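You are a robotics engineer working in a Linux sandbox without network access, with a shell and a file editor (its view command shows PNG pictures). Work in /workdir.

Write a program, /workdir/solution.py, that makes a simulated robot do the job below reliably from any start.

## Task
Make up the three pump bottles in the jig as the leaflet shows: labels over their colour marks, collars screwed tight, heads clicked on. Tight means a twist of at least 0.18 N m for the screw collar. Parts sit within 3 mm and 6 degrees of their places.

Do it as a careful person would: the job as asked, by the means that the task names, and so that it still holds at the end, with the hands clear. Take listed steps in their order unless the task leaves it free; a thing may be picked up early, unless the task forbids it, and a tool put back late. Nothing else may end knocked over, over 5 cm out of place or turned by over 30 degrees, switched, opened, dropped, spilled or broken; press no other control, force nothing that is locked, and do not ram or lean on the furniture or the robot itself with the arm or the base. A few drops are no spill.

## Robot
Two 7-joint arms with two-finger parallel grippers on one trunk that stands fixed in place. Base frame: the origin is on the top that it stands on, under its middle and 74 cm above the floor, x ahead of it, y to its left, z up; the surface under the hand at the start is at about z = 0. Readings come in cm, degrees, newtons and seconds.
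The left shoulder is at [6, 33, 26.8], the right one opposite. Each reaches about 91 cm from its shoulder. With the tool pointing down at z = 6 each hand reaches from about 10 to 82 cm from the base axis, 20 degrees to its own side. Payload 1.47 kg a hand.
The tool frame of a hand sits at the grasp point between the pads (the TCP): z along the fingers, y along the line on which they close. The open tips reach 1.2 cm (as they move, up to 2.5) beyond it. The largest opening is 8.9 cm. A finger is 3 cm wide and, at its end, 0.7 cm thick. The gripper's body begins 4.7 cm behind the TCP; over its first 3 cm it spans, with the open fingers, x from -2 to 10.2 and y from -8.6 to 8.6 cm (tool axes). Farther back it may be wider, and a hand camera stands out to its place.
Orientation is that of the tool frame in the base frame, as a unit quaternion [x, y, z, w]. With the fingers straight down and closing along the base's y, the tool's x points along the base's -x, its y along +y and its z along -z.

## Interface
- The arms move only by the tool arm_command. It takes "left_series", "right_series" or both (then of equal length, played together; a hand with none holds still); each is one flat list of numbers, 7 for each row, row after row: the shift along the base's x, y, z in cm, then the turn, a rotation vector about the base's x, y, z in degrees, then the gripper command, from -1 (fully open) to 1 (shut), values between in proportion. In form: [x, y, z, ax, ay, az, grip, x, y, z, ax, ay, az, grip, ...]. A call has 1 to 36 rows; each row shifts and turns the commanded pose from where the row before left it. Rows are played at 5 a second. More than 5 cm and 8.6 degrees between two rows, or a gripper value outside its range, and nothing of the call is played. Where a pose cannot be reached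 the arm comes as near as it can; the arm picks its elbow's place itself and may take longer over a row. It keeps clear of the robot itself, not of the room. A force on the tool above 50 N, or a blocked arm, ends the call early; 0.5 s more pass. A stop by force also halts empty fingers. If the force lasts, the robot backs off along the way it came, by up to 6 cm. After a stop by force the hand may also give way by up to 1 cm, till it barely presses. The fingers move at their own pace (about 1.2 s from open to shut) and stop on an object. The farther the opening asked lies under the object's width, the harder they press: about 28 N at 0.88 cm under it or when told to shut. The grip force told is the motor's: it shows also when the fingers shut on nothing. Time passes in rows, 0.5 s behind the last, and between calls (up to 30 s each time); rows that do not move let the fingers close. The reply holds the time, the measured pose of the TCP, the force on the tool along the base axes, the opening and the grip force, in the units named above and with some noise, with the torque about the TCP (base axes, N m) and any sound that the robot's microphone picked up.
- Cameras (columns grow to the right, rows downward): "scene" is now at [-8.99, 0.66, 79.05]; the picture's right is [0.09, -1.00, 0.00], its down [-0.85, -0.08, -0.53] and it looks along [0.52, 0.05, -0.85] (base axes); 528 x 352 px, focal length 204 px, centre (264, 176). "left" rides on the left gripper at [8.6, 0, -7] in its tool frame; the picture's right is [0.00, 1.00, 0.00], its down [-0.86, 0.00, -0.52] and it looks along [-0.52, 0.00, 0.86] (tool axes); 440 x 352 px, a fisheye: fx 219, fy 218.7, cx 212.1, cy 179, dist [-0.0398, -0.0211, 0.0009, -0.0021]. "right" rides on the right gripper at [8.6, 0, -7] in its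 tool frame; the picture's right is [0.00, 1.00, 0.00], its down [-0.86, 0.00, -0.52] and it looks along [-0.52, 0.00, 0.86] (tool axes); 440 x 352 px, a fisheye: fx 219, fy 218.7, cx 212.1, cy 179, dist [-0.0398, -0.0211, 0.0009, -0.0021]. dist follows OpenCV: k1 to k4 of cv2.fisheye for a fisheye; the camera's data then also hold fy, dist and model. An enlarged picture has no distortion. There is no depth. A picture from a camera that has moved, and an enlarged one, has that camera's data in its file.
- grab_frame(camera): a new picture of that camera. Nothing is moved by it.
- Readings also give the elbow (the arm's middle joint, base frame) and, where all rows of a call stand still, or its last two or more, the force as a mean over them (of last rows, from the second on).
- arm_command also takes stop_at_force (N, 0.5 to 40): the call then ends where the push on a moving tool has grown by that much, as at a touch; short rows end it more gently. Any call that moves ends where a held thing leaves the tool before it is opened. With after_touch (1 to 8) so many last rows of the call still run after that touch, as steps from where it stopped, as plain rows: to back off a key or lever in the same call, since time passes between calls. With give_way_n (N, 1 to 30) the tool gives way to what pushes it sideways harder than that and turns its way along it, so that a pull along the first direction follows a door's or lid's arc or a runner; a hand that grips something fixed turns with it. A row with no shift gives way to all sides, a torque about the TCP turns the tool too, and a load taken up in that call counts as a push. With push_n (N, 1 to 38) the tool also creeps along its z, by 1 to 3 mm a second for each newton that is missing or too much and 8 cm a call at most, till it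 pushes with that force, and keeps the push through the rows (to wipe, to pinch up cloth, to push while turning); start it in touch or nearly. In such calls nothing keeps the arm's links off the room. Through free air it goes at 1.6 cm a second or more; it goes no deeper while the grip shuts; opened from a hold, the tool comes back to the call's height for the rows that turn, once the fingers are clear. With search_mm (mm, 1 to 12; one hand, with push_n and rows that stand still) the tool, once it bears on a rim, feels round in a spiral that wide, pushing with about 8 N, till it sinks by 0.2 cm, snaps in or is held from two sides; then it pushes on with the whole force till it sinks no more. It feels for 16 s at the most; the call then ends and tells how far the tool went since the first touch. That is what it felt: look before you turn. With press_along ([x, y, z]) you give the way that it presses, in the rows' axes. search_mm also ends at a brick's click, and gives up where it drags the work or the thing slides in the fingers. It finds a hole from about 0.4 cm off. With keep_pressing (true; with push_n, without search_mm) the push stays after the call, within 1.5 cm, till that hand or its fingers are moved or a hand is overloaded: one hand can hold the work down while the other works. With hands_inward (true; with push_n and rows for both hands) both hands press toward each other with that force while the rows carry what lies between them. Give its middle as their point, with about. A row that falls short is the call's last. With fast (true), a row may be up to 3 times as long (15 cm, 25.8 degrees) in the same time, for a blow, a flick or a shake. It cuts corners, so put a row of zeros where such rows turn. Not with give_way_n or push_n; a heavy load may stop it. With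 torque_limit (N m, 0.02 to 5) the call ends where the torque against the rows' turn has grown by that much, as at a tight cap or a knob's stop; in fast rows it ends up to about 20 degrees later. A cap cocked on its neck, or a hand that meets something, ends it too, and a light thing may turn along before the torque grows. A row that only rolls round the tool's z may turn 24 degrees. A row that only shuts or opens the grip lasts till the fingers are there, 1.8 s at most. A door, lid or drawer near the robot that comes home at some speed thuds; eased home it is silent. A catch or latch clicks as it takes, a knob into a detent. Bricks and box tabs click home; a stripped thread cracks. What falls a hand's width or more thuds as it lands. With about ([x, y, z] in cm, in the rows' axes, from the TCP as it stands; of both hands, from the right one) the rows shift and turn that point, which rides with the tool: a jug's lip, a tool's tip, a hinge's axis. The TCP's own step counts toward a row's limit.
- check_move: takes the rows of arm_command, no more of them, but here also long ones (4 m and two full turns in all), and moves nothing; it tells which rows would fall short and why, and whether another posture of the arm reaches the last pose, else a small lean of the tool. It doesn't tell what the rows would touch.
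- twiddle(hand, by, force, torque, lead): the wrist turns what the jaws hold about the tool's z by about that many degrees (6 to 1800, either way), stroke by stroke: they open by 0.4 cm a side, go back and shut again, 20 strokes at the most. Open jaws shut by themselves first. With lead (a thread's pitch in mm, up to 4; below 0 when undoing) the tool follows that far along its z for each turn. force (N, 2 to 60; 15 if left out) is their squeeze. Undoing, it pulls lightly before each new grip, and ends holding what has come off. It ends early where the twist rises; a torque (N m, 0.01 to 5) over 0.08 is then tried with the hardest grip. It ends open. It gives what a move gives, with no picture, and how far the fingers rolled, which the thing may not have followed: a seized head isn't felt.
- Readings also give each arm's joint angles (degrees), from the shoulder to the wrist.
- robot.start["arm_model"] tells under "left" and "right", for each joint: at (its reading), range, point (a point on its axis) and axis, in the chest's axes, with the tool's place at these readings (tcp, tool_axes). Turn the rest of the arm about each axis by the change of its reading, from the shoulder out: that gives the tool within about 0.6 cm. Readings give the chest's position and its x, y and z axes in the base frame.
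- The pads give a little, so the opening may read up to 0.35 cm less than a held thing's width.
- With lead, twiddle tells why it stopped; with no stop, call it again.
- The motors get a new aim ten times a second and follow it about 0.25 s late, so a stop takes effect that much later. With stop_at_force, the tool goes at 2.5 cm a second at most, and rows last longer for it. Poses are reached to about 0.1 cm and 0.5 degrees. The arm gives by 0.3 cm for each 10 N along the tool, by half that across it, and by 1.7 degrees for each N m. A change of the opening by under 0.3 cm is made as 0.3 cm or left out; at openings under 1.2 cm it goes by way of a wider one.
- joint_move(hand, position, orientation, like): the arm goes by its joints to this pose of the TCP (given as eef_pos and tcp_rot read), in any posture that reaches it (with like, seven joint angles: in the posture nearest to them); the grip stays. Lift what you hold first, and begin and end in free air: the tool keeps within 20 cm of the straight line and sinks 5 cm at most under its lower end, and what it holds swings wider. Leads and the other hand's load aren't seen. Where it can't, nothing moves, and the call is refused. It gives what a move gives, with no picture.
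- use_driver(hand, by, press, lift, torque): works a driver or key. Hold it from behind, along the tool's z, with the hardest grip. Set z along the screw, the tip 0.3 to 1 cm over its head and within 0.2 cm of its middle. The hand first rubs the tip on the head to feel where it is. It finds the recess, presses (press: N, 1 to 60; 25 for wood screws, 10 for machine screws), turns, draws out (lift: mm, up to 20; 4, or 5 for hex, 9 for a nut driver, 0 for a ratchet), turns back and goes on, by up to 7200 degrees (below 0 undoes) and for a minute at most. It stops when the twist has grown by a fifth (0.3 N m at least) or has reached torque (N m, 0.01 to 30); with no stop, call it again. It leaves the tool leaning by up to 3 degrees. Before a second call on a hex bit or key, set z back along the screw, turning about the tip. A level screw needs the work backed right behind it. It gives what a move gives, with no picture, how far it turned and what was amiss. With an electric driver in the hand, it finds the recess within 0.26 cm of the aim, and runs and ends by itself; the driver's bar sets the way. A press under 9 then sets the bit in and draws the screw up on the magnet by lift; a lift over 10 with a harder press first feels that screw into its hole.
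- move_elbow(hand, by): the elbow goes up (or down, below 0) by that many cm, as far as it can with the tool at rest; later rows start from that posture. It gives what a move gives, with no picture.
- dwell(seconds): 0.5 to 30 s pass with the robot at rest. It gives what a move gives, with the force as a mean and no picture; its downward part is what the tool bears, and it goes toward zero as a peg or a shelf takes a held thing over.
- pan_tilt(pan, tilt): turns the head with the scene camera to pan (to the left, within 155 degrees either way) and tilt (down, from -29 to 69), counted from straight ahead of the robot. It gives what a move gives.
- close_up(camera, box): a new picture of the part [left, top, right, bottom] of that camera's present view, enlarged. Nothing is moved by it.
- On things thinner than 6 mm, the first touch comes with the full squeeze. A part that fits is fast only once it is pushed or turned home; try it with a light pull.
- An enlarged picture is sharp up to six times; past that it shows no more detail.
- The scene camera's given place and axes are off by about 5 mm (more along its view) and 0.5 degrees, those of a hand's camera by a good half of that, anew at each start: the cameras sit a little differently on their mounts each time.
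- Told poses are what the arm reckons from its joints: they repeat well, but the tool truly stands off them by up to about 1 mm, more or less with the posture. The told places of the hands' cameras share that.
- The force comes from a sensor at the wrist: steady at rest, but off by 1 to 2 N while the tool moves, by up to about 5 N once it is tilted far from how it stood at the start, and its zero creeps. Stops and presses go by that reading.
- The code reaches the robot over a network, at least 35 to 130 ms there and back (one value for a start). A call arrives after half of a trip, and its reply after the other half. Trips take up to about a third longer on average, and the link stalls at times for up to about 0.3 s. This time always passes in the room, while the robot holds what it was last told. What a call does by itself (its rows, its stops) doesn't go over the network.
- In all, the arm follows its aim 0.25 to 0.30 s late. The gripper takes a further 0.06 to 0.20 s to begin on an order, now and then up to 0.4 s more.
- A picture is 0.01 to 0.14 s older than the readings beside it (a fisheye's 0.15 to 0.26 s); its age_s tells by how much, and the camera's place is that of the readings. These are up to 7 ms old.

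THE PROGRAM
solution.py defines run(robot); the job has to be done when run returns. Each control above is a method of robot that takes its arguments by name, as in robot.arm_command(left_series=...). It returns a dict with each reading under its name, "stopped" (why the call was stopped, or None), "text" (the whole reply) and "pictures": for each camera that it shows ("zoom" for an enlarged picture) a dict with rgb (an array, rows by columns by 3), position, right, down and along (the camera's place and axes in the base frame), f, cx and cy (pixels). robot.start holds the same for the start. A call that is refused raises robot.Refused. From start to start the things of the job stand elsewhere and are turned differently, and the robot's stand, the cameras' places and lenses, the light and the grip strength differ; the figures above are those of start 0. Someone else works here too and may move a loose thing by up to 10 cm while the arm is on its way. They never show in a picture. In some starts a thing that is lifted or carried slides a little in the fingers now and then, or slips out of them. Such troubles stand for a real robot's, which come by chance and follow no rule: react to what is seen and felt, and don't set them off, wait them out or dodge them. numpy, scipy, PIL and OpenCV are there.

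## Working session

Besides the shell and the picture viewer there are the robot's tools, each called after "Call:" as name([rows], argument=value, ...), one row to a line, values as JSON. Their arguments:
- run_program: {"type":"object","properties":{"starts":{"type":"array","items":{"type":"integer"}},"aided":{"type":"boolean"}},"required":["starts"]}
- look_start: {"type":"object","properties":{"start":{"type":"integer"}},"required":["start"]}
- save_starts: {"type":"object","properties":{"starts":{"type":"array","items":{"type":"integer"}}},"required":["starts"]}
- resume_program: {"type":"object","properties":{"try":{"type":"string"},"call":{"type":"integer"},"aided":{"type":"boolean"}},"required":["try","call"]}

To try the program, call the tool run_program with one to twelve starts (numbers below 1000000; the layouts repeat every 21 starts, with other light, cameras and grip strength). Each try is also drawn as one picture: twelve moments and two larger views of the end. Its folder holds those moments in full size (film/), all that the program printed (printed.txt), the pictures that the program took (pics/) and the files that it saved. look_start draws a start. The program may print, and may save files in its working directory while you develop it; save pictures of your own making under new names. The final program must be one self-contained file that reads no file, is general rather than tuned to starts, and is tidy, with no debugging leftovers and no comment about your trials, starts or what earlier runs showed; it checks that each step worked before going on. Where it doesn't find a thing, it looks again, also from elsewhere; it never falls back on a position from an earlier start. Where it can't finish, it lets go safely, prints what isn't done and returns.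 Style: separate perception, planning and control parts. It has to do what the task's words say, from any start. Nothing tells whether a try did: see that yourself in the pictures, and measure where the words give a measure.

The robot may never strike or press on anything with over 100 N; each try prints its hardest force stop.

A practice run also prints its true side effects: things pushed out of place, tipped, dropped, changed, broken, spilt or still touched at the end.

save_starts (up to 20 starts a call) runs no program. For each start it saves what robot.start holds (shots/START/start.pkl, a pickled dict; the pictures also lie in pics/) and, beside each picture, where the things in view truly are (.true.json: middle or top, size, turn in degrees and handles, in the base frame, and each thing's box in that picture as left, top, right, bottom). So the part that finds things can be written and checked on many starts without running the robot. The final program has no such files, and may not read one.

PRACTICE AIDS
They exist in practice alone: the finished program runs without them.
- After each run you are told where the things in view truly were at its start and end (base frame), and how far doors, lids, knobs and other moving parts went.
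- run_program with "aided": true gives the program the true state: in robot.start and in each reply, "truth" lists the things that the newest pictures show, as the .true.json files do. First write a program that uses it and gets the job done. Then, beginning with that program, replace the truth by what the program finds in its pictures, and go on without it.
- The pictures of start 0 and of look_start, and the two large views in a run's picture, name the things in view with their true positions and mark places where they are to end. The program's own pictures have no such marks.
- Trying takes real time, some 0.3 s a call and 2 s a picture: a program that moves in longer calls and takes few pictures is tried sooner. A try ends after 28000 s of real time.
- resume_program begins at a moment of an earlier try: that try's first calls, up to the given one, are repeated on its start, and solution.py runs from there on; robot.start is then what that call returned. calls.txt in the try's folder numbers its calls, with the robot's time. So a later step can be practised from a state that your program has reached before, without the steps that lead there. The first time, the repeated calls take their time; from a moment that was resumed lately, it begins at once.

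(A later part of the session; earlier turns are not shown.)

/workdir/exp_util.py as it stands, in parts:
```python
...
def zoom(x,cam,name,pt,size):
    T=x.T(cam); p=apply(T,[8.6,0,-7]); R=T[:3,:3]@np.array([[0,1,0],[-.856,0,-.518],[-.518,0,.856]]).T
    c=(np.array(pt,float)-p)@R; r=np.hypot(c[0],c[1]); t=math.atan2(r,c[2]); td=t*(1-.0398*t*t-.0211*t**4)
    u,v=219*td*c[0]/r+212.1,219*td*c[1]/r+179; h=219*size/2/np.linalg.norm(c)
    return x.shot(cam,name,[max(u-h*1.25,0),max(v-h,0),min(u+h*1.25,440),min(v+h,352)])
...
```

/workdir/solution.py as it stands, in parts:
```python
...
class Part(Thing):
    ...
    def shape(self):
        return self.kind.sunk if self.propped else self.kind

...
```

Call:
run_program(starts=[123,136,137,138,139,140,141,142,143,144,145,146])

```text
start 123: the program ran to its end; ended at 1476 s after 892 calls; force stops 0; side effects: none; picture: runs/032_start123/film.png
truly, at the start (base frame, cm): pink refill bottle middle [24.2, 3.2, 6.3], turned -56.0 degrees; pump insert middle [46.0, 37.5, 7.7], turned -90.0 degrees; green refill bottle middle [37.7, 38.8, 6.3], turned 74.0 degrees; pump insert middle [46.0, 31.5, 7.7], turned -90.0 degrees; blue refill bottle middle [43.8, -24.0, 6.3], turned 104.0 degrees; pump insert middle [46.0, 25.5, 7.7], turned -90.0 degrees; screw collar middle [50.8, 15.3, 1.8], turned 100.0 degrees; pump head middle [29.7, -20.8, 2.2], turned -4.0 degrees; screw collar middle [35.0, -30.9, 1.8], turned 113.0 degrees; pump head middle [46.5, -33.6, 1.0], turned 23.0 degrees; screw collar middle [29.5, -11.1, 1.8], turned 106.0 degrees; pump head middle [50.0, -10.7, 2.2], turned 32.0 degrees; bottle jig middle [39.0, 4.5, 3.1], turned -90.0 degrees; pump kit board middle [37.0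, 4.5, 5.2], turned -90.0 degrees; pump bottle leaflet middle [64.4, 1.1, 13.3], turned -89.0 degrees
truly, at the end (base frame, cm): pink refill bottle middle [39.0, 13.0, 7.7], turned -91.0 degrees; pump insert middle [39.1, 13.0, 10.5], turned -127.0 degrees; green refill bottle middle [39.0, 4.5, 7.7], turned -90.0 degrees; pump insert middle [39.1, 4.4, 10.5], turned -135.0 degrees; blue refill bottle middle [39.0, -4.0, 7.7], turned -90.0 degrees; pump insert middle [39.0, -4.0, 10.5], turned -127.0 degrees; screw collar middle [39.0, 4.5, 12.7], turned -66.0 degrees; pump head middle [38.0, 4.4, 16.8], turned -90.0 degrees; screw collar middle [39.0, 13.0, 12.7], turned -50.0 degrees; pump head middle [38.0, 13.0, 16.7], turned -91.0 degrees; screw collar middle [39.0, -4.0, 12.7], turned 12.0 degrees; pump head middle [38.0, -4.0, 16.8], turned -90.0 degrees; bottle jig middle [39.0, 4.5, 3.1], turned -90.0 degrees; pump kit board middle [37.0, 4.5, 5.2], turned -90.0 degrees; pump bottle leaflet middle [64.4, 1.1, 13.3], turned -89.0 degrees
All three bottles are made up.

start 136: the program ran to its end; ended at 1530 s after 896 calls; force stops 0; side effects: none; picture: runs/032_start136/film.png
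truly, at the start (base frame, cm): pink refill bottle middle [24.6, 33.3, 6.3], turned 64.0 degrees; pump insert middle [46.0, 37.5, 7.7], turned -90.0 degrees; green refill bottle middle [40.0, 33.2, 6.3], turned 95.0 degrees; pump insert middle [46.0, 31.5, 7.7], turned -90.0 degrees; blue refill bottle middle [49.4, -23.7, 6.3], turned 154.0 degrees; pump insert middle [46.0, 25.5, 7.7], turned -90.0 degrees; screw collar middle [20.9, 9.6, 1.4], turned 72.0 degrees; pump head middle [37.1, -14.7, 2.2], turned 125.0 degrees; screw collar middle [43.6, -14.3, 1.8], turned 62.0 degrees; pump head middle [24.1, -11.7, 2.2], turned -12.0 degrees; screw collar middle [21.3, -1.8, 1.6], turned 109.0 degrees; pump head middle [39.2, -33.1, 1.3], turned 168.0 degrees; bottle jig middle [39.0, 4.5, 3.1], turned -90.0 degrees; pump kit board middle [37.0, 4.5, 5.2], turned -90.0 degrees; pump bottle leaflet middle [64.1, 2.6, 13.3], turned -88.0 degrees
truly, at the end (base frame, cm): pink refill bottle middle [39.0, 13.0, 7.7], turned -91.0 degrees; pump insert middle [39.1, 13.0, 10.5], turned -132.0 degrees; green refill bottle middle [39.0, 4.5, 7.7], turned -90.0 degrees; pump insert middle [39.0, 4.5, 10.5], turned -126.0 degrees; blue refill bottle middle [39.0, -4.0, 7.7], turned -90.0 degrees; pump insert middle [39.0, -4.0, 10.5], turned -125.0 degrees; screw collar middle [39.0, -4.0, 12.7], turned -73.0 degrees; pump head middle [37.9, 4.5, 16.8], turned -89.0 degrees; screw collar middle [39.0, 4.5, 12.7], turned -109.0 degrees; pump head middle [37.9, -4.0, 16.7], turned -92.0 degrees; screw collar middle [39.0, 13.0, 12.7], turned 0.0 degrees; pump head middle [38.0, 13.0, 16.7], turned -91.0 degrees; bottle jig middle [39.0, 4.5, 3.1], turned -90.0 degrees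; pump kit board middle [37.0, 4.5, 5.2], turned -90.0 degrees
Trying another viewpoint: the left arm finds no free way.
Trying another viewpoint: the right arm finds no free way.
Trying another viewpoint: the left arm finds no free way.
Trying another viewpoint: the right arm finds no free way.
All three bottles are made up.

start 137: the program ran to its end; ended at 1672 s after 1057 calls; force stops 0; side effects: none; picture: runs/032_start137/film.png
truly, at the start (base frame, cm): pink refill bottle middle [40.6, 49.0, 2.2], turned -4.0 degrees; pump insert middle [46.0, 37.5, 7.7], turned -90.0 degrees; green refill bottle middle [26.8, 49.1, 2.2], turned -14.0 degrees; pump insert middle [46.0, 31.5, 7.7], turned -90.0 degrees; blue refill bottle middle [29.1, 7.2, 6.3], turned -121.0 degrees; pump insert middle [46.0, 25.5, 7.7], turned -90.0 degrees; screw collar middle [39.3, -33.5, 1.4], turned 133.0 degrees; pump head middle [49.3, 0.0, 2.2], turned -63.0 degrees; screw collar middle [38.6, -25.4, 1.8], turned -124.0 degrees; pump head middle [25.5, -2.1, 2.2], turned -85.0 degrees; screw collar middle [50.5, -6.8, 1.8], turned -94.0 degrees; pump head middle [30.6, -13.6, 2.2], turned 60.0 degrees; pump bottle leaflet middle [64.0, 4.5, 13.3], turned -90.0 degrees; bottle jig middle [39.0, 4.5, 3.1], turned -90.0 degrees; pump kit board middle [37.0, 4.5, 5.2], turned -90.0 degrees
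truly, at the end (base frame, cm): pink refill bottle middle [39.0, 13.0, 7.7], turned -90.0 degrees; pump insert middle [39.0, 13.0, 10.5], turned -134.0 degrees; green refill bottle middle [39.0, 4.5, 7.7], turned -90.0 degrees; pump insert middle [39.0, 4.5, 10.5], turned -137.0 degrees; blue refill bottle middle [39.0, -4.0, 7.7], turned -91.0 degrees; pump insert middle [39.0, -4.0, 10.5], turned -122.0 degrees; screw collar middle [39.0, 13.0, 12.7], turned -106.0 degrees; pump head middle [37.9, -4.0, 16.8], turned -91.0 degrees; screw collar middle [39.0, 4.5, 12.7], turned 64.0 degrees; pump head middle [38.0, 4.5, 16.7], turned -91.0 degrees; screw collar middle [39.0, -4.0, 12.7], turned 88.0 degrees; pump head middle [37.9, 13.0, 16.8], turned -90.0 degrees; bottle jig middle [39.0, 4.5, 3.1], turned -90.0 degrees; pump kit board middle [37.0, 4.5, 5.2], turned -90.0 degrees; pump bottle leaflet middle [64.0, 4.5, 13.3], turned -90.0 degrees
Setback: the right hand stays 1.6 cm and 1 degrees off its aim.
All three bottles are made up.

start 138: the program ran to its end; ended at 1382 s after 851 calls; force stops 0; side effects: none; picture: runs/032_start138/film.png
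truly, at the start (base frame, cm): pink refill bottle middle [31.5, 31.0, 6.3], turned -117.0 degrees; pump insert middle [46.0, 27.5, 7.7], turned -90.0 degrees; green refill bottle middle [39.8, 40.4, 2.2], turned 5.0 degrees; pump insert middle [46.0, 21.5, 7.7], turned -90.0 degrees; blue refill bottle middle [40.3, -29.1, 6.3], turned 108.0 degrees; pump insert middle [46.0, 15.5, 7.7], turned -90.0 degrees; screw collar middle [22.3, -13.3, 1.8], turned 28.0 degrees; pump head middle [20.9, -25.7, 1.3], turned 171.0 degrees; screw collar middle [25.3, -5.1, 1.8], turned -107.0 degrees; pump head middle [49.1, -41.2, 2.2], turned 94.0 degrees; screw collar middle [52.8, -30.8, 1.5], turned 45.0 degrees; pump head middle [32.8, -35.4, 2.2], turned -142.0 degrees; bottle jig middle [39.0, -5.5, 3.1], turned -90.0 degrees; pump kit board middle [37.0, -5.5, 5.2], turned -90.0 degrees; pump bottle leaflet middle [63.8, -3.3, 13.3], turned -89.0 degrees
truly, at the end (base frame, cm): pink refill bottle middle [39.0, 3.0, 7.7], turned -90.0 degrees; pump insert middle [39.0, 3.0, 10.5], turned -129.0 degrees; green refill bottle middle [39.0, -5.5, 7.7], turned -90.0 degrees; pump insert middle [39.0, -5.5, 10.5], turned -123.0 degrees; blue refill bottle middle [39.0, -14.0, 7.7], turned -90.0 degrees; pump insert middle [39.0, -14.0, 10.5], turned -118.0 degrees; screw collar middle [39.0, -5.5, 12.7], turned -136.0 degrees; pump head middle [37.9, -14.0, 16.7], turned -91.0 degrees; screw collar middle [39.0, 3.0, 12.7], turned 148.0 degrees; pump head middle [37.9, 3.1, 16.7], turned -92.0 degrees; screw collar middle [39.0, -14.0, 12.7], turned -133.0 degrees; pump head middle [38.0, -5.5, 16.8], turned -92.0 degrees
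All three bottles are made up.

start 139: the program ran to its end; ended at 1624 s after 1005 calls; force stops 0; side effects: none; picture: runs/032_start139/film.png
truly, at the start (base frame, cm): pink refill bottle middle [59.2, 23.4, 2.2], turned -120.0 degrees; pump insert middle [46.0, 27.5, 7.7], turned -90.0 degrees; green refill bottle middle [23.6, 23.6, 6.3], turned -37.0 degrees; pump insert middle [46.0, 21.5, 7.7], turned -90.0 degrees; blue refill bottle middle [49.9, -10.6, 6.3], turned -32.0 degrees; pump insert middle [46.0, 15.5, 7.7], turned -90.0 degrees; screw collar middle [49.1, 1.9, 1.8], turned -30.0 degrees; pump head middle [32.9, -47.2, 1.3], turned 160.0 degrees; screw collar middle [49.1, -17.7, 1.8], turned -14.0 degrees; pump head middle [45.0, -35.0, 2.2], turned -148.0 degrees; screw collar middle [25.8, -5.5, 1.8], turned -2.0 degrees; pump head middle [26.2, -34.9, 2.2], turned -103.0 degrees; bottle jig middle [39.0, -5.5, 3.1], turned -90.0 degrees; pump kit board middle [37.0, -5.5, 5.2], turned -90.0 degrees; pump bottle leaflet middle [64.0, -5.5, 13.3], turned -90.0 degrees
truly, at the end (base frame, cm): pink refill bottle middle [39.0, 3.0, 7.7], turned -90.0 degrees; pump insert middle [39.0, 2.9, 10.5], turned -115.0 degrees; green refill bottle middle [39.0, -5.5, 7.7], turned -90.0 degrees; pump insert middle [39.0, -5.5, 10.5], turned -120.0 degrees; blue refill bottle middle [39.0, -14.0, 7.7], turned -90.0 degrees; pump insert middle [39.0, -14.0, 10.5], turned -125.0 degrees; screw collar middle [39.0, -5.5, 12.7], turned -55.0 degrees; pump head middle [38.0, -14.0, 16.8], turned -89.0 degrees; screw collar middle [39.0, -14.0, 12.7], turned 151.0 degrees; pump head middle [38.0, 2.9, 16.7], turned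 -89.0 degrees; screw collar middle [39.0, 3.0, 12.7], turned -176.0 degrees; pump head middle [38.0, -5.5, 16.7], turned -90.0 degrees
Setback: the collar is not where it was.
All three bottles are made up.

start 140: the program ran to its end; ended at 1878 s after 1197 calls; force stops 0; side effects: none; picture: runs/032_start140/film.png
truly, at the start (base frame, cm): pink refill bottle middle [15.1, 2.0, 2.2], turned 73.0 degrees; pump insert middle [46.0, 27.5, 7.7], turned -90.0 degrees; green refill bottle middle [38.4, 38.1, 2.2], turned -30.0 degrees; pump insert middle [46.0, 21.5, 7.7], turned -90.0 degrees; blue refill bottle middle [25.3, -49.7, 2.2], turned 5.0 degrees; pump insert middle [46.0, 15.5, 7.7], turned -90.0 degrees; screw collar middle [49.1, -9.5, 1.8], turned -133.0 degrees; pump head middle [41.4, -38.8, 2.2], turned 167.0 degrees; screw collar middle [29.3, -9.4, 1.8], turned 144.0 degrees; pump head middle [39.4, -25.0, 2.2], turned 0.0 degrees; screw collar middle [30.2, -17.3, 1.8], turned -54.0 degrees; pump head middle [36.6, -31.5, 2.2], turned 126.0 degrees; bottle jig middle [39.0, -5.5, 3.1], turned -90.0 degrees; pump kit board middle [37.0, -5.5, 5.2], turned -90.0 degrees; pump bottle leaflet middle [64.0, -5.3, 13.3], turned -90.0 degrees
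truly, at the end (base frame, cm): pink refill bottle middle [39.0, 2.9, 7.7], turned -90.0 degrees; pump insert middle [39.1, 3.0, 10.5], turned -125.0 degrees; green refill bottle middle [39.0, -5.6, 7.7], turned -90.0 degrees; pump insert middle [39.0, -5.6, 10.5], turned -129.0 degrees; blue refill bottle middle [39.0, -14.0, 7.7], turned -90.0 degrees; pump insert middle [39.0, -14.1, 10.5], turned -123.0 degrees; screw collar middle [39.0, 2.9, 12.7], turned 65.0 degrees; pump head middle [38.0, -5.6, 16.7], turned -91.0 degrees; screw collar middle [39.0, -5.6, 12.7], turned -56.0 degrees; pump head middle [38.0, -14.1, 16.7], turned -90.0 degrees; screw collar middle [39.0, -14.0, 12.7], turned 124.0 degrees; pump head middle [38.0, 3.0, 16.8], turned -90.0 degrees
Setback: the blue bottle is no longer where it was.
Setback: the blue bottle is no longer where it was.
Setback: the left arm has no place to wait.
All three bottles are made up.

start 141: the program ran to its end; ended at 1391 s after 878 calls; force stops 0; side effects: none; picture: runs/032_start141/film.png
truly, at the start (base frame, cm): pink refill bottle middle [20.6, 14.0, 6.3], turned 115.0 degrees; pump insert middle [41.0, 32.5, 7.7], turned -90.0 degrees; green refill bottle middle [18.6, 26.2, 6.3], turned -70.0 degrees; pump insert middle [41.0, 26.5, 7.7], turned -90.0 degrees; blue refill bottle middle [42.1, -37.2, 6.3], turned 100.0 degrees; pump insert middle [41.0, 20.5, 7.7], turned -90.0 degrees; screw collar middle [42.0, -5.4, 1.8], turned 168.0 degrees; pump head middle [23.0, 0.5, 2.2], turned -93.0 degrees; screw collar middle [43.6, -19.5, 1.8], turned 25.0 degrees; pump head middle [18.6, -5.6, 2.2], turned -179.0 degrees; screw collar middle [17.3, -13.1,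 1.8], turned -161.0 degrees; pump head middle [23.2, -39.4, 1.3], turned -108.0 degrees; bottle jig middle [34.0, -0.5, 3.1], turned -90.0 degrees; pump bottle leaflet middle [58.9, -0.2, 13.3], turned -90.0 degrees; pump kit board middle [32.0, -0.5, 5.2], turned -90.0 degrees
truly, at the end (base frame, cm): pink refill bottle middle [34.0, 8.0, 7.7], turned -90.0 degrees; pump insert middle [34.0, 7.9, 10.5], turned -134.0 degrees; green refill bottle middle [34.0, -0.5, 7.7], turned -90.0 degrees; pump insert middle [34.0, -0.5, 10.5], turned -119.0 degrees; blue refill bottle middle [34.0, -9.0, 7.7], turned -90.0 degrees; pump insert middle [34.0, -9.0, 10.5], turned -118.0 degrees; screw collar middle [34.0, -9.0, 12.7], turned 68.0 degrees; pump head middle [33.0, -0.5, 16.7], turned -91.0 degrees; screw collar middle [34.0, 8.0, 12.7], turned -131.0 degrees; pump head middle [33.0, 8.0, 16.8], turned -90.0 degrees; screw collar middle [34.0, -0.5, 12.7], turned 40.0 degrees; pump head middle [32.9, -9.0, 16.7], turned -91.0 degrees; bottle jig middle [34.0, -0.5, 3.1], turned -90.0 degrees
All three bottles are made up.

start 142: the program ran to its end; ended at 1469 s after 921 calls; force stops 0; side effects: none; picture: runs/032_start142/film.png
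truly, at the start (base frame, cm): pink refill bottle middle [37.6, 13.6, 6.3], turned 17.0 degrees; pump insert middle [46.0, 27.5, 7.7], turned -90.0 degrees; green refill bottle middle [28.3, 38.3, 2.2], turned 11.0 degrees; pump insert middle [46.0, 21.5, 7.7], turned -90.0 degrees; blue refill bottle middle [29.9, -9.2, 6.3], turned 39.0 degrees; pump insert middle [46.0, 15.5, 7.7], turned -90.0 degrees; screw collar middle [49.7, -9.6, 1.8], turned -108.0 degrees; pump head middle [39.9, -35.4, 2.2], turned -109.0 degrees; screw collar middle [50.2, -15.5, 1.8], turned -30.0 degrees; pump head middle [21.6, -44.6, 1.3], turned 102.0 degrees; screw collar middle [36.1, -40.9, 1.8], turned 25.0 degrees; pump head middle [47.5, -34.0, 2.2], turned 151.0 degrees; bottle jig middle [39.0, -5.5, 3.1], turned -90.0 degrees; pump kit board middle [37.0, -5.5, 5.2], turned -90.0 degrees; pump bottle leaflet middle [64.8, 1.2, 13.3], turned -90.0 degrees
truly, at the end (base frame, cm): pink refill bottle middle [39.0, 3.0, 7.7], turned -90.0 degrees; pump insert middle [39.0, 3.0, 10.5], turned -126.0 degrees; green refill bottle middle [39.0, -5.5, 7.7], turned -90.0 degrees; pump insert middle [39.1, -5.5, 10.5], turned -123.0 degrees; blue refill bottle middle [39.0, -14.0, 7.7], turned -90.0 degrees; pump insert middle [39.0, -14.0, 10.5], turned -121.0 degrees; screw collar middle [39.0, 3.0, 12.7], turned 88.0 degrees; pump head middle [38.0, -14.0, 16.8], turned -91.0 degrees; screw collar middle [39.0, -5.5, 12.7], turned 139.0 degrees; pump head middle [37.9, 3.0, 16.7], turned -90.0 degrees; screw collar middle [39.0, -14.0, 12.7], turned -121.0 degrees; pump head middle [38.0, -5.5, 16.7], turned -91.0 degrees
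All three bottles are made up.

start 143: the program ran to its end; ended at 1376 s after 835 calls; force stops 0; side effects: none; picture: runs/032_start143/film.png
truly, at the start (base frame, cm): pink refill bottle middle [25.2, 6.2, 6.3], turned 177.0 degrees; pump insert middle [46.0, 27.5, 7.7], turned -90.0 degrees; green refill bottle middle [23.7, 23.3, 6.3], turned 89.0 degrees; pump insert middle [46.0, 21.5, 7.7], turned -90.0 degrees; blue refill bottle middle [29.4, -12.9, 6.3], turned 50.0 degrees; pump insert middle [46.0, 15.5, 7.7], turned -90.0 degrees; screw collar middle [48.5, -34.6, 1.8], turned -27.0 degrees; pump head middle [49.6, -7.9, 2.2], turned -106.0 degrees; screw collar middle [24.1, -39.4, 1.8], turned 177.0 degrees; pump head middle [46.8, -14.5, 2.2], turned -179.0 degrees; screw collar middle [42.6, -34.4, 1.8], turned -155.0 degrees; pump head middle [44.6, -25.3, 2.2], turned 19.0 degrees; bottle jig middle [39.0, -5.5, 3.1], turned -90.0 degrees; pump bottle leaflet middle [64.1, -6.4, 13.3], turned -88.0 degrees; pump kit board middle [37.0, -5.5, 5.2], turned -90.0 degrees
truly, at the end (base frame, cm): pink refill bottle middle [39.0, 3.0, 7.7], turned -91.0 degrees; pump insert middle [39.0, 3.0, 10.5], turned -120.0 degrees; green refill bottle middle [39.0, -5.5, 7.7], turned -90.0 degrees; pump insert middle [39.0, -5.5, 10.5], turned -122.0 degrees; blue refill bottle middle [39.0, -14.0, 7.7], turned -90.0 degrees; pump insert middle [39.0, -14.0, 10.5], turned -126.0 degrees; screw collar middle [39.0, -5.5, 12.7], turned -133.0 degrees; pump head middle [38.0, 3.1, 16.7], turned -92.0 degrees; screw collar middle [39.0, 3.0, 12.7], turned -15.0 degrees; pump head middle [37.9, -5.5, 16.7], turned -91.0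 degrees; screw collar middle [39.0, -14.0, 12.7], turned 47.0 degrees; pump head middle [38.0, -14.0, 16.7], turned -88.0 degrees
All three bottles are made up.

start 144: the program ran to its end; ended at 1512 s after 955 calls; force stops 0; side effects: none; picture: runs/032_start144/film.png
truly, at the start (base frame, cm): pink refill bottle middle [24.2, 3.2, 6.3], turned -56.0 degrees; pump insert middle [46.0, 37.5, 7.7], turned -90.0 degrees; green refill bottle middle [37.7, 38.8, 6.3], turned 74.0 degrees; pump insert middle [46.0, 31.5, 7.7], turned -90.0 degrees; blue refill bottle middle [43.8, -24.0, 6.3], turned 104.0 degrees; pump insert middle [46.0, 25.5, 7.7], turned -90.0 degrees; screw collar middle [50.8, 15.3, 1.8], turned 100.0 degrees; pump head middle [29.7, -20.8, 2.2], turned -4.0 degrees; screw collar middle [35.0, -30.9, 1.8], turned 113.0 degrees; pump head middle [46.5, -33.6, 1.0], turned 23.0 degrees; screw collar middle [29.5, -11.1, 1.8], turned 106.0 degrees; pump head middle [50.0, -10.7, 2.2], turned 32.0 degrees; bottle jig middle [39.0, 4.5, 3.1], turned -90.0 degrees; pump kit board middle [37.0, 4.5, 5.2], turned -90.0 degrees; pump bottle leaflet middle [64.4, 1.1, 13.3], turned -89.0 degrees
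truly, at the end (base frame, cm): pink refill bottle middle [39.0, 13.0, 7.7], turned -90.0 degrees; pump insert middle [39.1, 13.0, 10.5], turned -133.0 degrees; green refill bottle middle [39.0, 4.5, 7.7], turned -90.0 degrees; pump insert middle [39.0, 4.5, 10.5], turned -134.0 degrees; blue refill bottle middle [39.0, -4.0, 7.7], turned -90.0 degrees; pump insert middle [39.0, -4.0, 10.5], turned -133.0 degrees; screw collar middle [39.0, -4.0, 12.7], turned -120.0 degrees; pump head middle [37.9, 4.5, 16.8], turned -90.0 degrees; screw collar middle [39.0, 13.0, 12.7], turned -48.0 degrees; pump head middle [38.0, 13.0, 16.8], turned -90.0 degrees; screw collar middle [39.0, 4.5, 12.7], turned -28.0 degrees; pump head middle [38.0, -4.0, 16.7], turned -93.0 degrees; bottle jig middle [39.0, 4.5, 3.1], turned -90.0 degrees; pump kit board middle [37.0, 4.5, 5.2], turned -90.0 degrees; pump bottle leaflet middle [64.4, 1.1, 13.3], turned -89.0 degrees
All three bottles are made up.

start 145: the program ran to its end; ended at 1615 s after 1011 calls; force stops 0; side effects: none; picture: runs/032_start145/film.png
truly, at the start (base frame, cm): pink refill bottle middle [25.3, 15.0, 6.3], turned -64.0 degrees; pump insert middle [46.0, 27.5, 7.7], turned -90.0 degrees; green refill bottle middle [60.1, 23.2, 2.2], turned 122.0 degrees; pump insert middle [46.0, 21.5, 7.7], turned -90.0 degrees; blue refill bottle middle [45.2, -38.0, 6.3], turned -87.0 degrees; pump insert middle [46.0, 15.5, 7.7], turned -90.0 degrees; screw collar middle [25.4, 6.1, 1.8], turned 40.0 degrees; pump head middle [31.5, -39.7, 2.2], turned -67.0 degrees; screw collar middle [42.5, -32.5, 1.8], turned -88.0 degrees; pump head middle [47.5, -25.4, 2.2], turned -177.0 degrees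; screw collar middle [48.1, -12.2, 1.8], turned 56.0 degrees; pump head middle [15.7, -5.1, 1.3], turned 131.0 degrees; bottle jig middle [39.0, -5.5, 3.1], turned -90.0 degrees; pump bottle leaflet middle [63.8, -6.3, 13.3], turned -90.0 degrees; pump kit board middle [37.0, -5.5, 5.2], turned -90.0 degrees
truly, at the end (base frame, cm): pink refill bottle middle [39.0, 3.0, 7.7], turned -90.0 degrees; pump insert middle [39.0, 3.0, 10.5], turned -115.0 degrees; green refill bottle middle [39.0, -5.5, 7.7], turned -90.0 degrees; pump insert middle [39.0, -5.5, 10.5], turned -146.0 degrees; blue refill bottle middle [39.0, -14.0, 7.7], turned -90.0 degrees; pump insert middle [39.0, -14.0, 10.5], turned -140.0 degrees; screw collar middle [39.0, 3.0, 12.7], turned -86.0 degrees; pump head middle [38.0, -5.5, 16.7], turned -90.0 degrees; screw collar middle [39.0, -14.0, 12.7], turned 116.0 degrees; pump head middle [37.9, 3.0, 16.7], turned -92.0 degrees; screw collar middle [39.0, -5.5, 12.7], turned -104.0 degrees; pump head middle [38.0, -14.0, 16.7], turned -89.0 degrees
Setback: the left hand was stopped in row 5 (left hand): the held thing left the tool; the commanded pose is now the measured one.
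Setback: the head is not where it was.
All three bottles are made up.

start 146: the program ran to its end; ended at 1605 s after 1051 calls; force stops 0; side effects: none; picture: runs/032_start146/film.png
truly, at the start (base frame, cm): pink refill bottle middle [15.1, 5.7, 2.2], turned -65.0 degrees; pump insert middle [46.0, 37.5, 7.7], turned -90.0 degrees; green refill bottle middle [24.2, 32.8, 6.3], turned 47.0 degrees; pump insert middle [46.0, 31.5, 7.7], turned -90.0 degrees; blue refill bottle middle [49.8, 8.0, 6.3], turned 140.0 degrees; pump insert middle [46.0, 25.5, 7.7], turned -90.0 degrees; screw collar middle [48.3, -23.3, 1.8], turned 175.0 degrees; pump head middle [29.4, 8.7, 2.2], turned -147.0 degrees; screw collar middle [48.3, -13.2, 1.8], turned -85.0 degrees; pump head middle [43.5, -17.3, 2.2], turned -168.0 degrees; screw collar middle [49.3, -28.0, 1.8], turned 3.0 degrees; pump head middle [30.6, -29.7, 2.2], turned -161.0 degrees; bottle jig middle [39.0, 4.5, 3.1], turned -90.0 degrees; pump kit board middle [37.0, 4.5, 5.2], turned -90.0 degrees; pump bottle leaflet middle [64.7, 5.7, 13.3], turned -89.0 degrees
truly, at the end (base frame, cm): pink refill bottle middle [39.0, 13.0, 7.7], turned -90.0 degrees; pump insert middle [39.0, 13.0, 10.5], turned -124.0 degrees; green refill bottle middle [39.0, 4.5, 7.7], turned -91.0 degrees; pump insert middle [39.0, 4.5, 10.5], turned -132.0 degrees; blue refill bottle middle [39.0, -4.0, 7.7], turned -90.0 degrees; pump insert middle [39.0, -4.0, 10.5], turned -121.0 degrees; screw collar middle [39.0, 4.5, 12.7], turned -14.0 degrees; pump head middle [37.9, 13.0, 16.7], turned -91.0 degrees; screw collar middle [39.0, -4.0, 12.7], turned 108.0 degrees; pump head middle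 [38.0, -4.0, 16.8], turned -92.0 degrees; screw collar middle [39.0, 13.0, 12.7], turned -103.0 degrees; pump head middle [37.9, 4.5, 16.8], turned -91.0 degrees; bottle jig middle [39.0, 4.5, 3.1], turned -90.0 degrees; pump kit board middle [37.0, 4.5, 5.2], turned -90.0 degrees
Setback: the pink bottle has left the fingers.
All three bottles are made up.
```

```bash
cd /workdir && md5sum solution.py final_032.py runs/032_start146/solution.py && cat > t90.py <<'EOF'
import glob,cv2,numpy as np
def zooms(s): return sorted(glob.glob(f'runs/032_start{s}/pics/*zoom.png'),key=lambda f:int(f.split('/')[-1].split('_')[0]))
tiles=[]
for s in [123,*range(136,147)]:
    im=cv2.imread(sorted(glob.glob(f'runs/032_start{s}/film/*.png'))[-1]); h,w=im.shape[:2]
    im=cv2.resize(im[int(.12*h):int(.72*h),int(.22*w):int(.82*w)],(390,260),interpolation=cv2.INTER_CUBIC)
    im=np.clip(im*1.25,0,255).astype(np.uint8); cv2.putText(im,str(s),(4,18),0,.6,(0,255,255),2); tiles.append(im)
cv2.imwrite('v/end032.png',np.vstack([np.hstack(tiles[i:i+4]) for i in (0,4,8)]))
EOF
python3 t90.py
```

```text
92cfa2843f7c502c45e8f3810fa70a48  solution.py
92cfa2843f7c502c45e8f3810fa70a48  final_032.py
92cfa2843f7c502c45e8f3810fa70a48  runs/032_start146/solution.py
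```

View /workdir/v/end032.png

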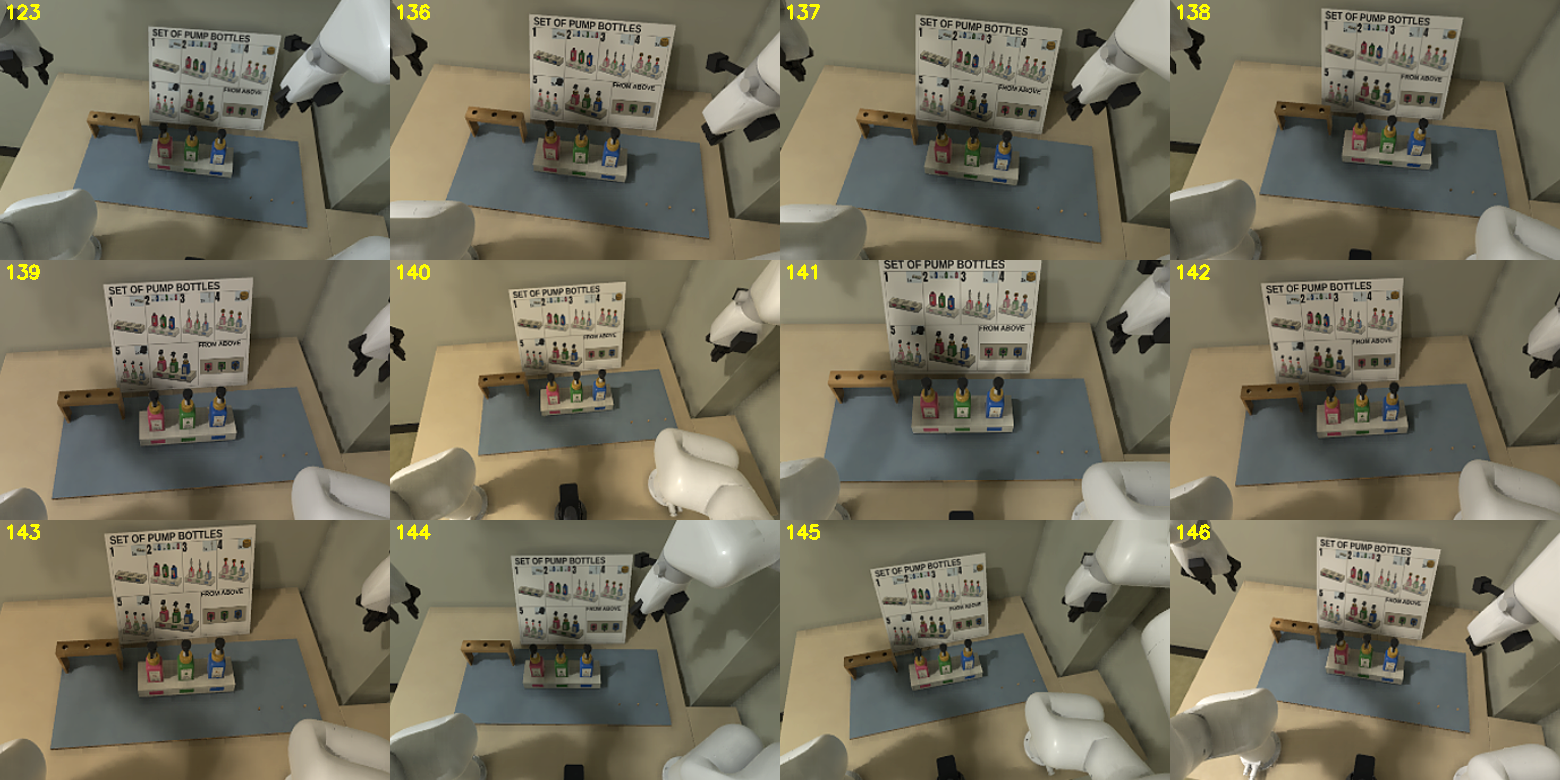

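View /workdir/runs/032_start137/film.png

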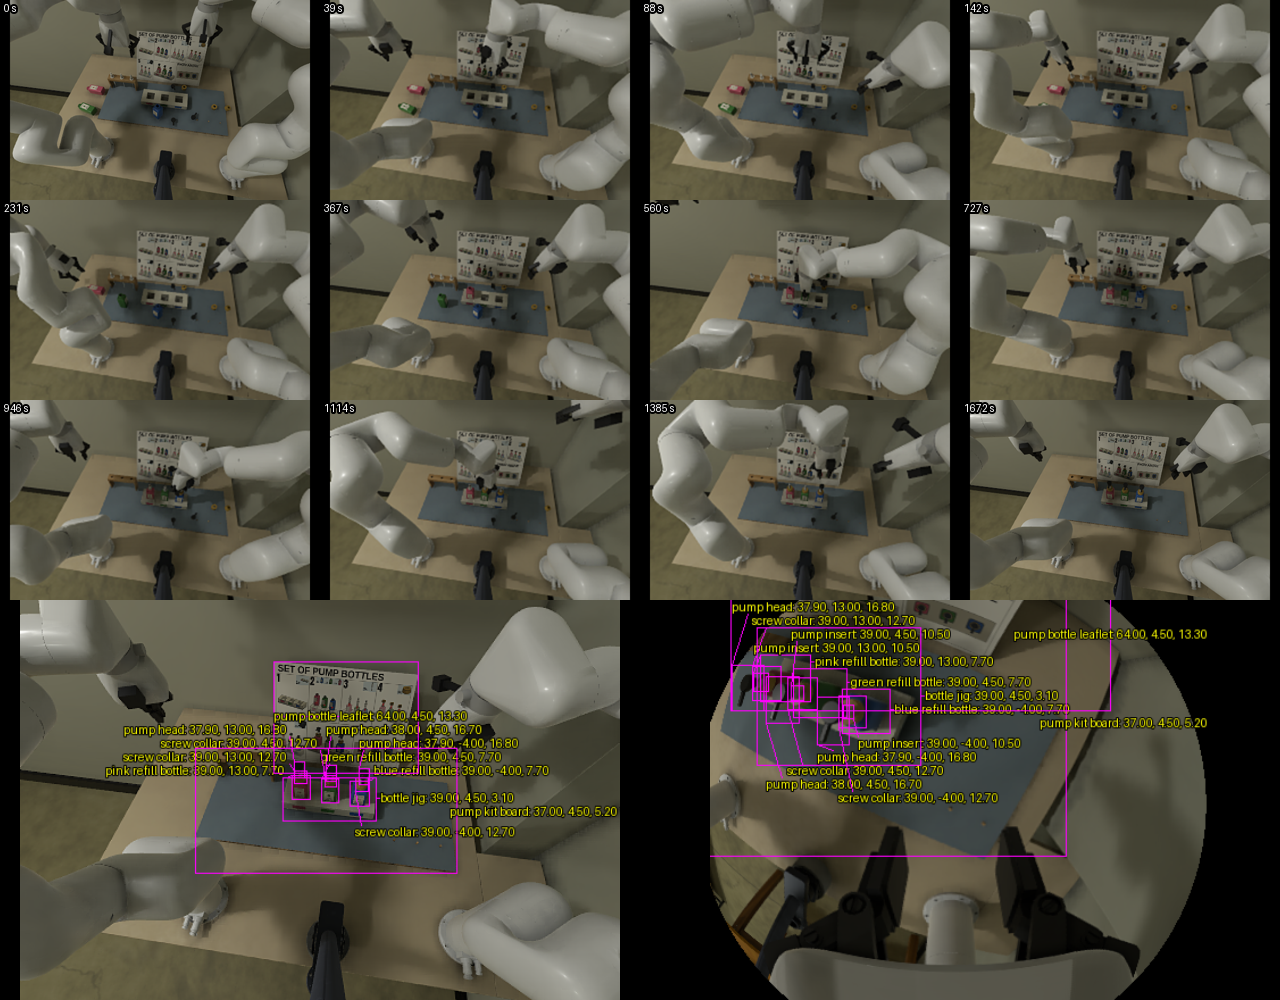

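View /workdir/runs/032_start140/film.png

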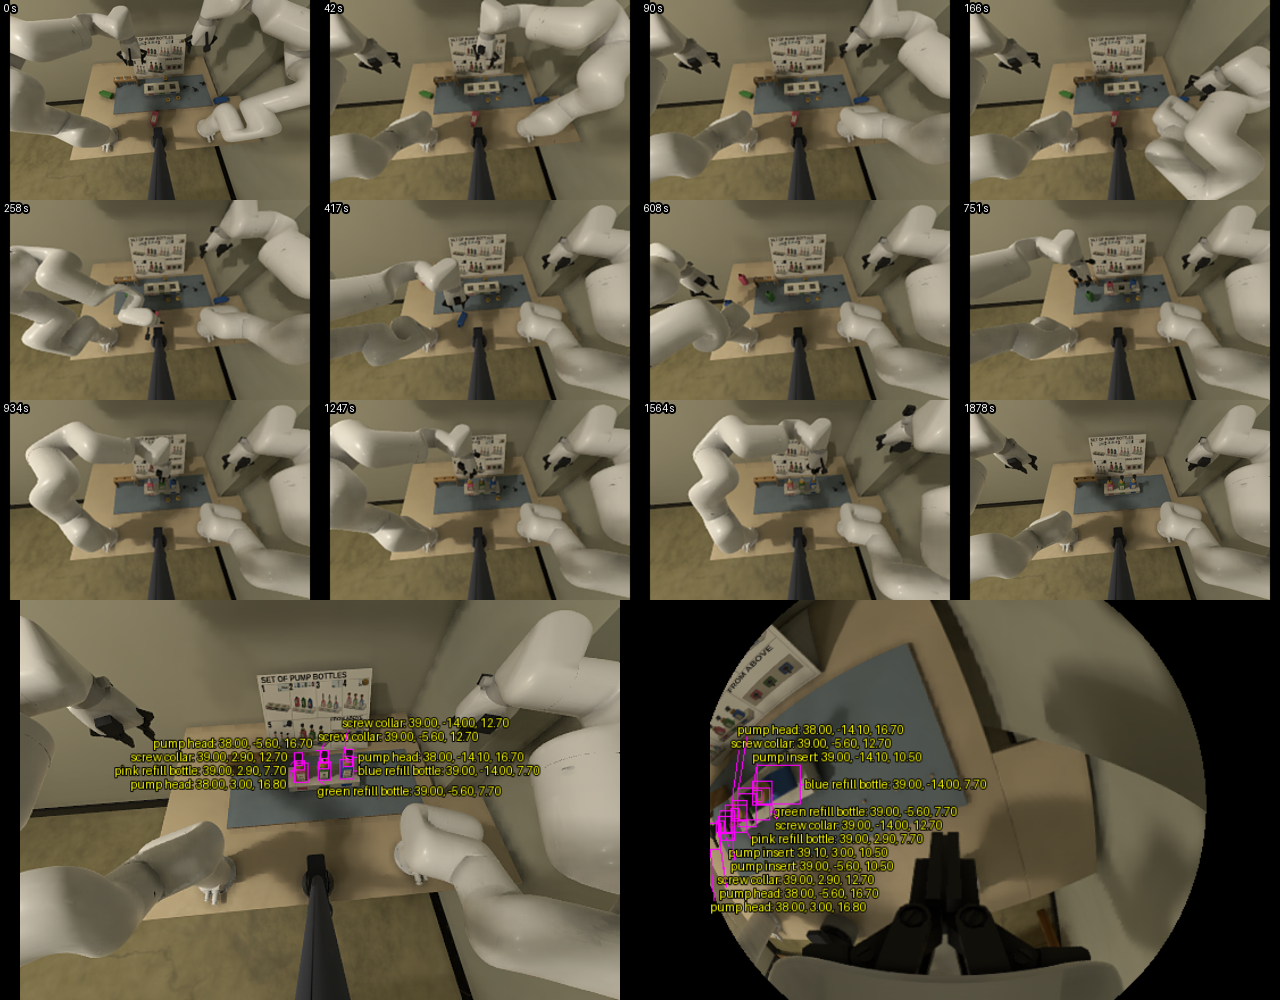

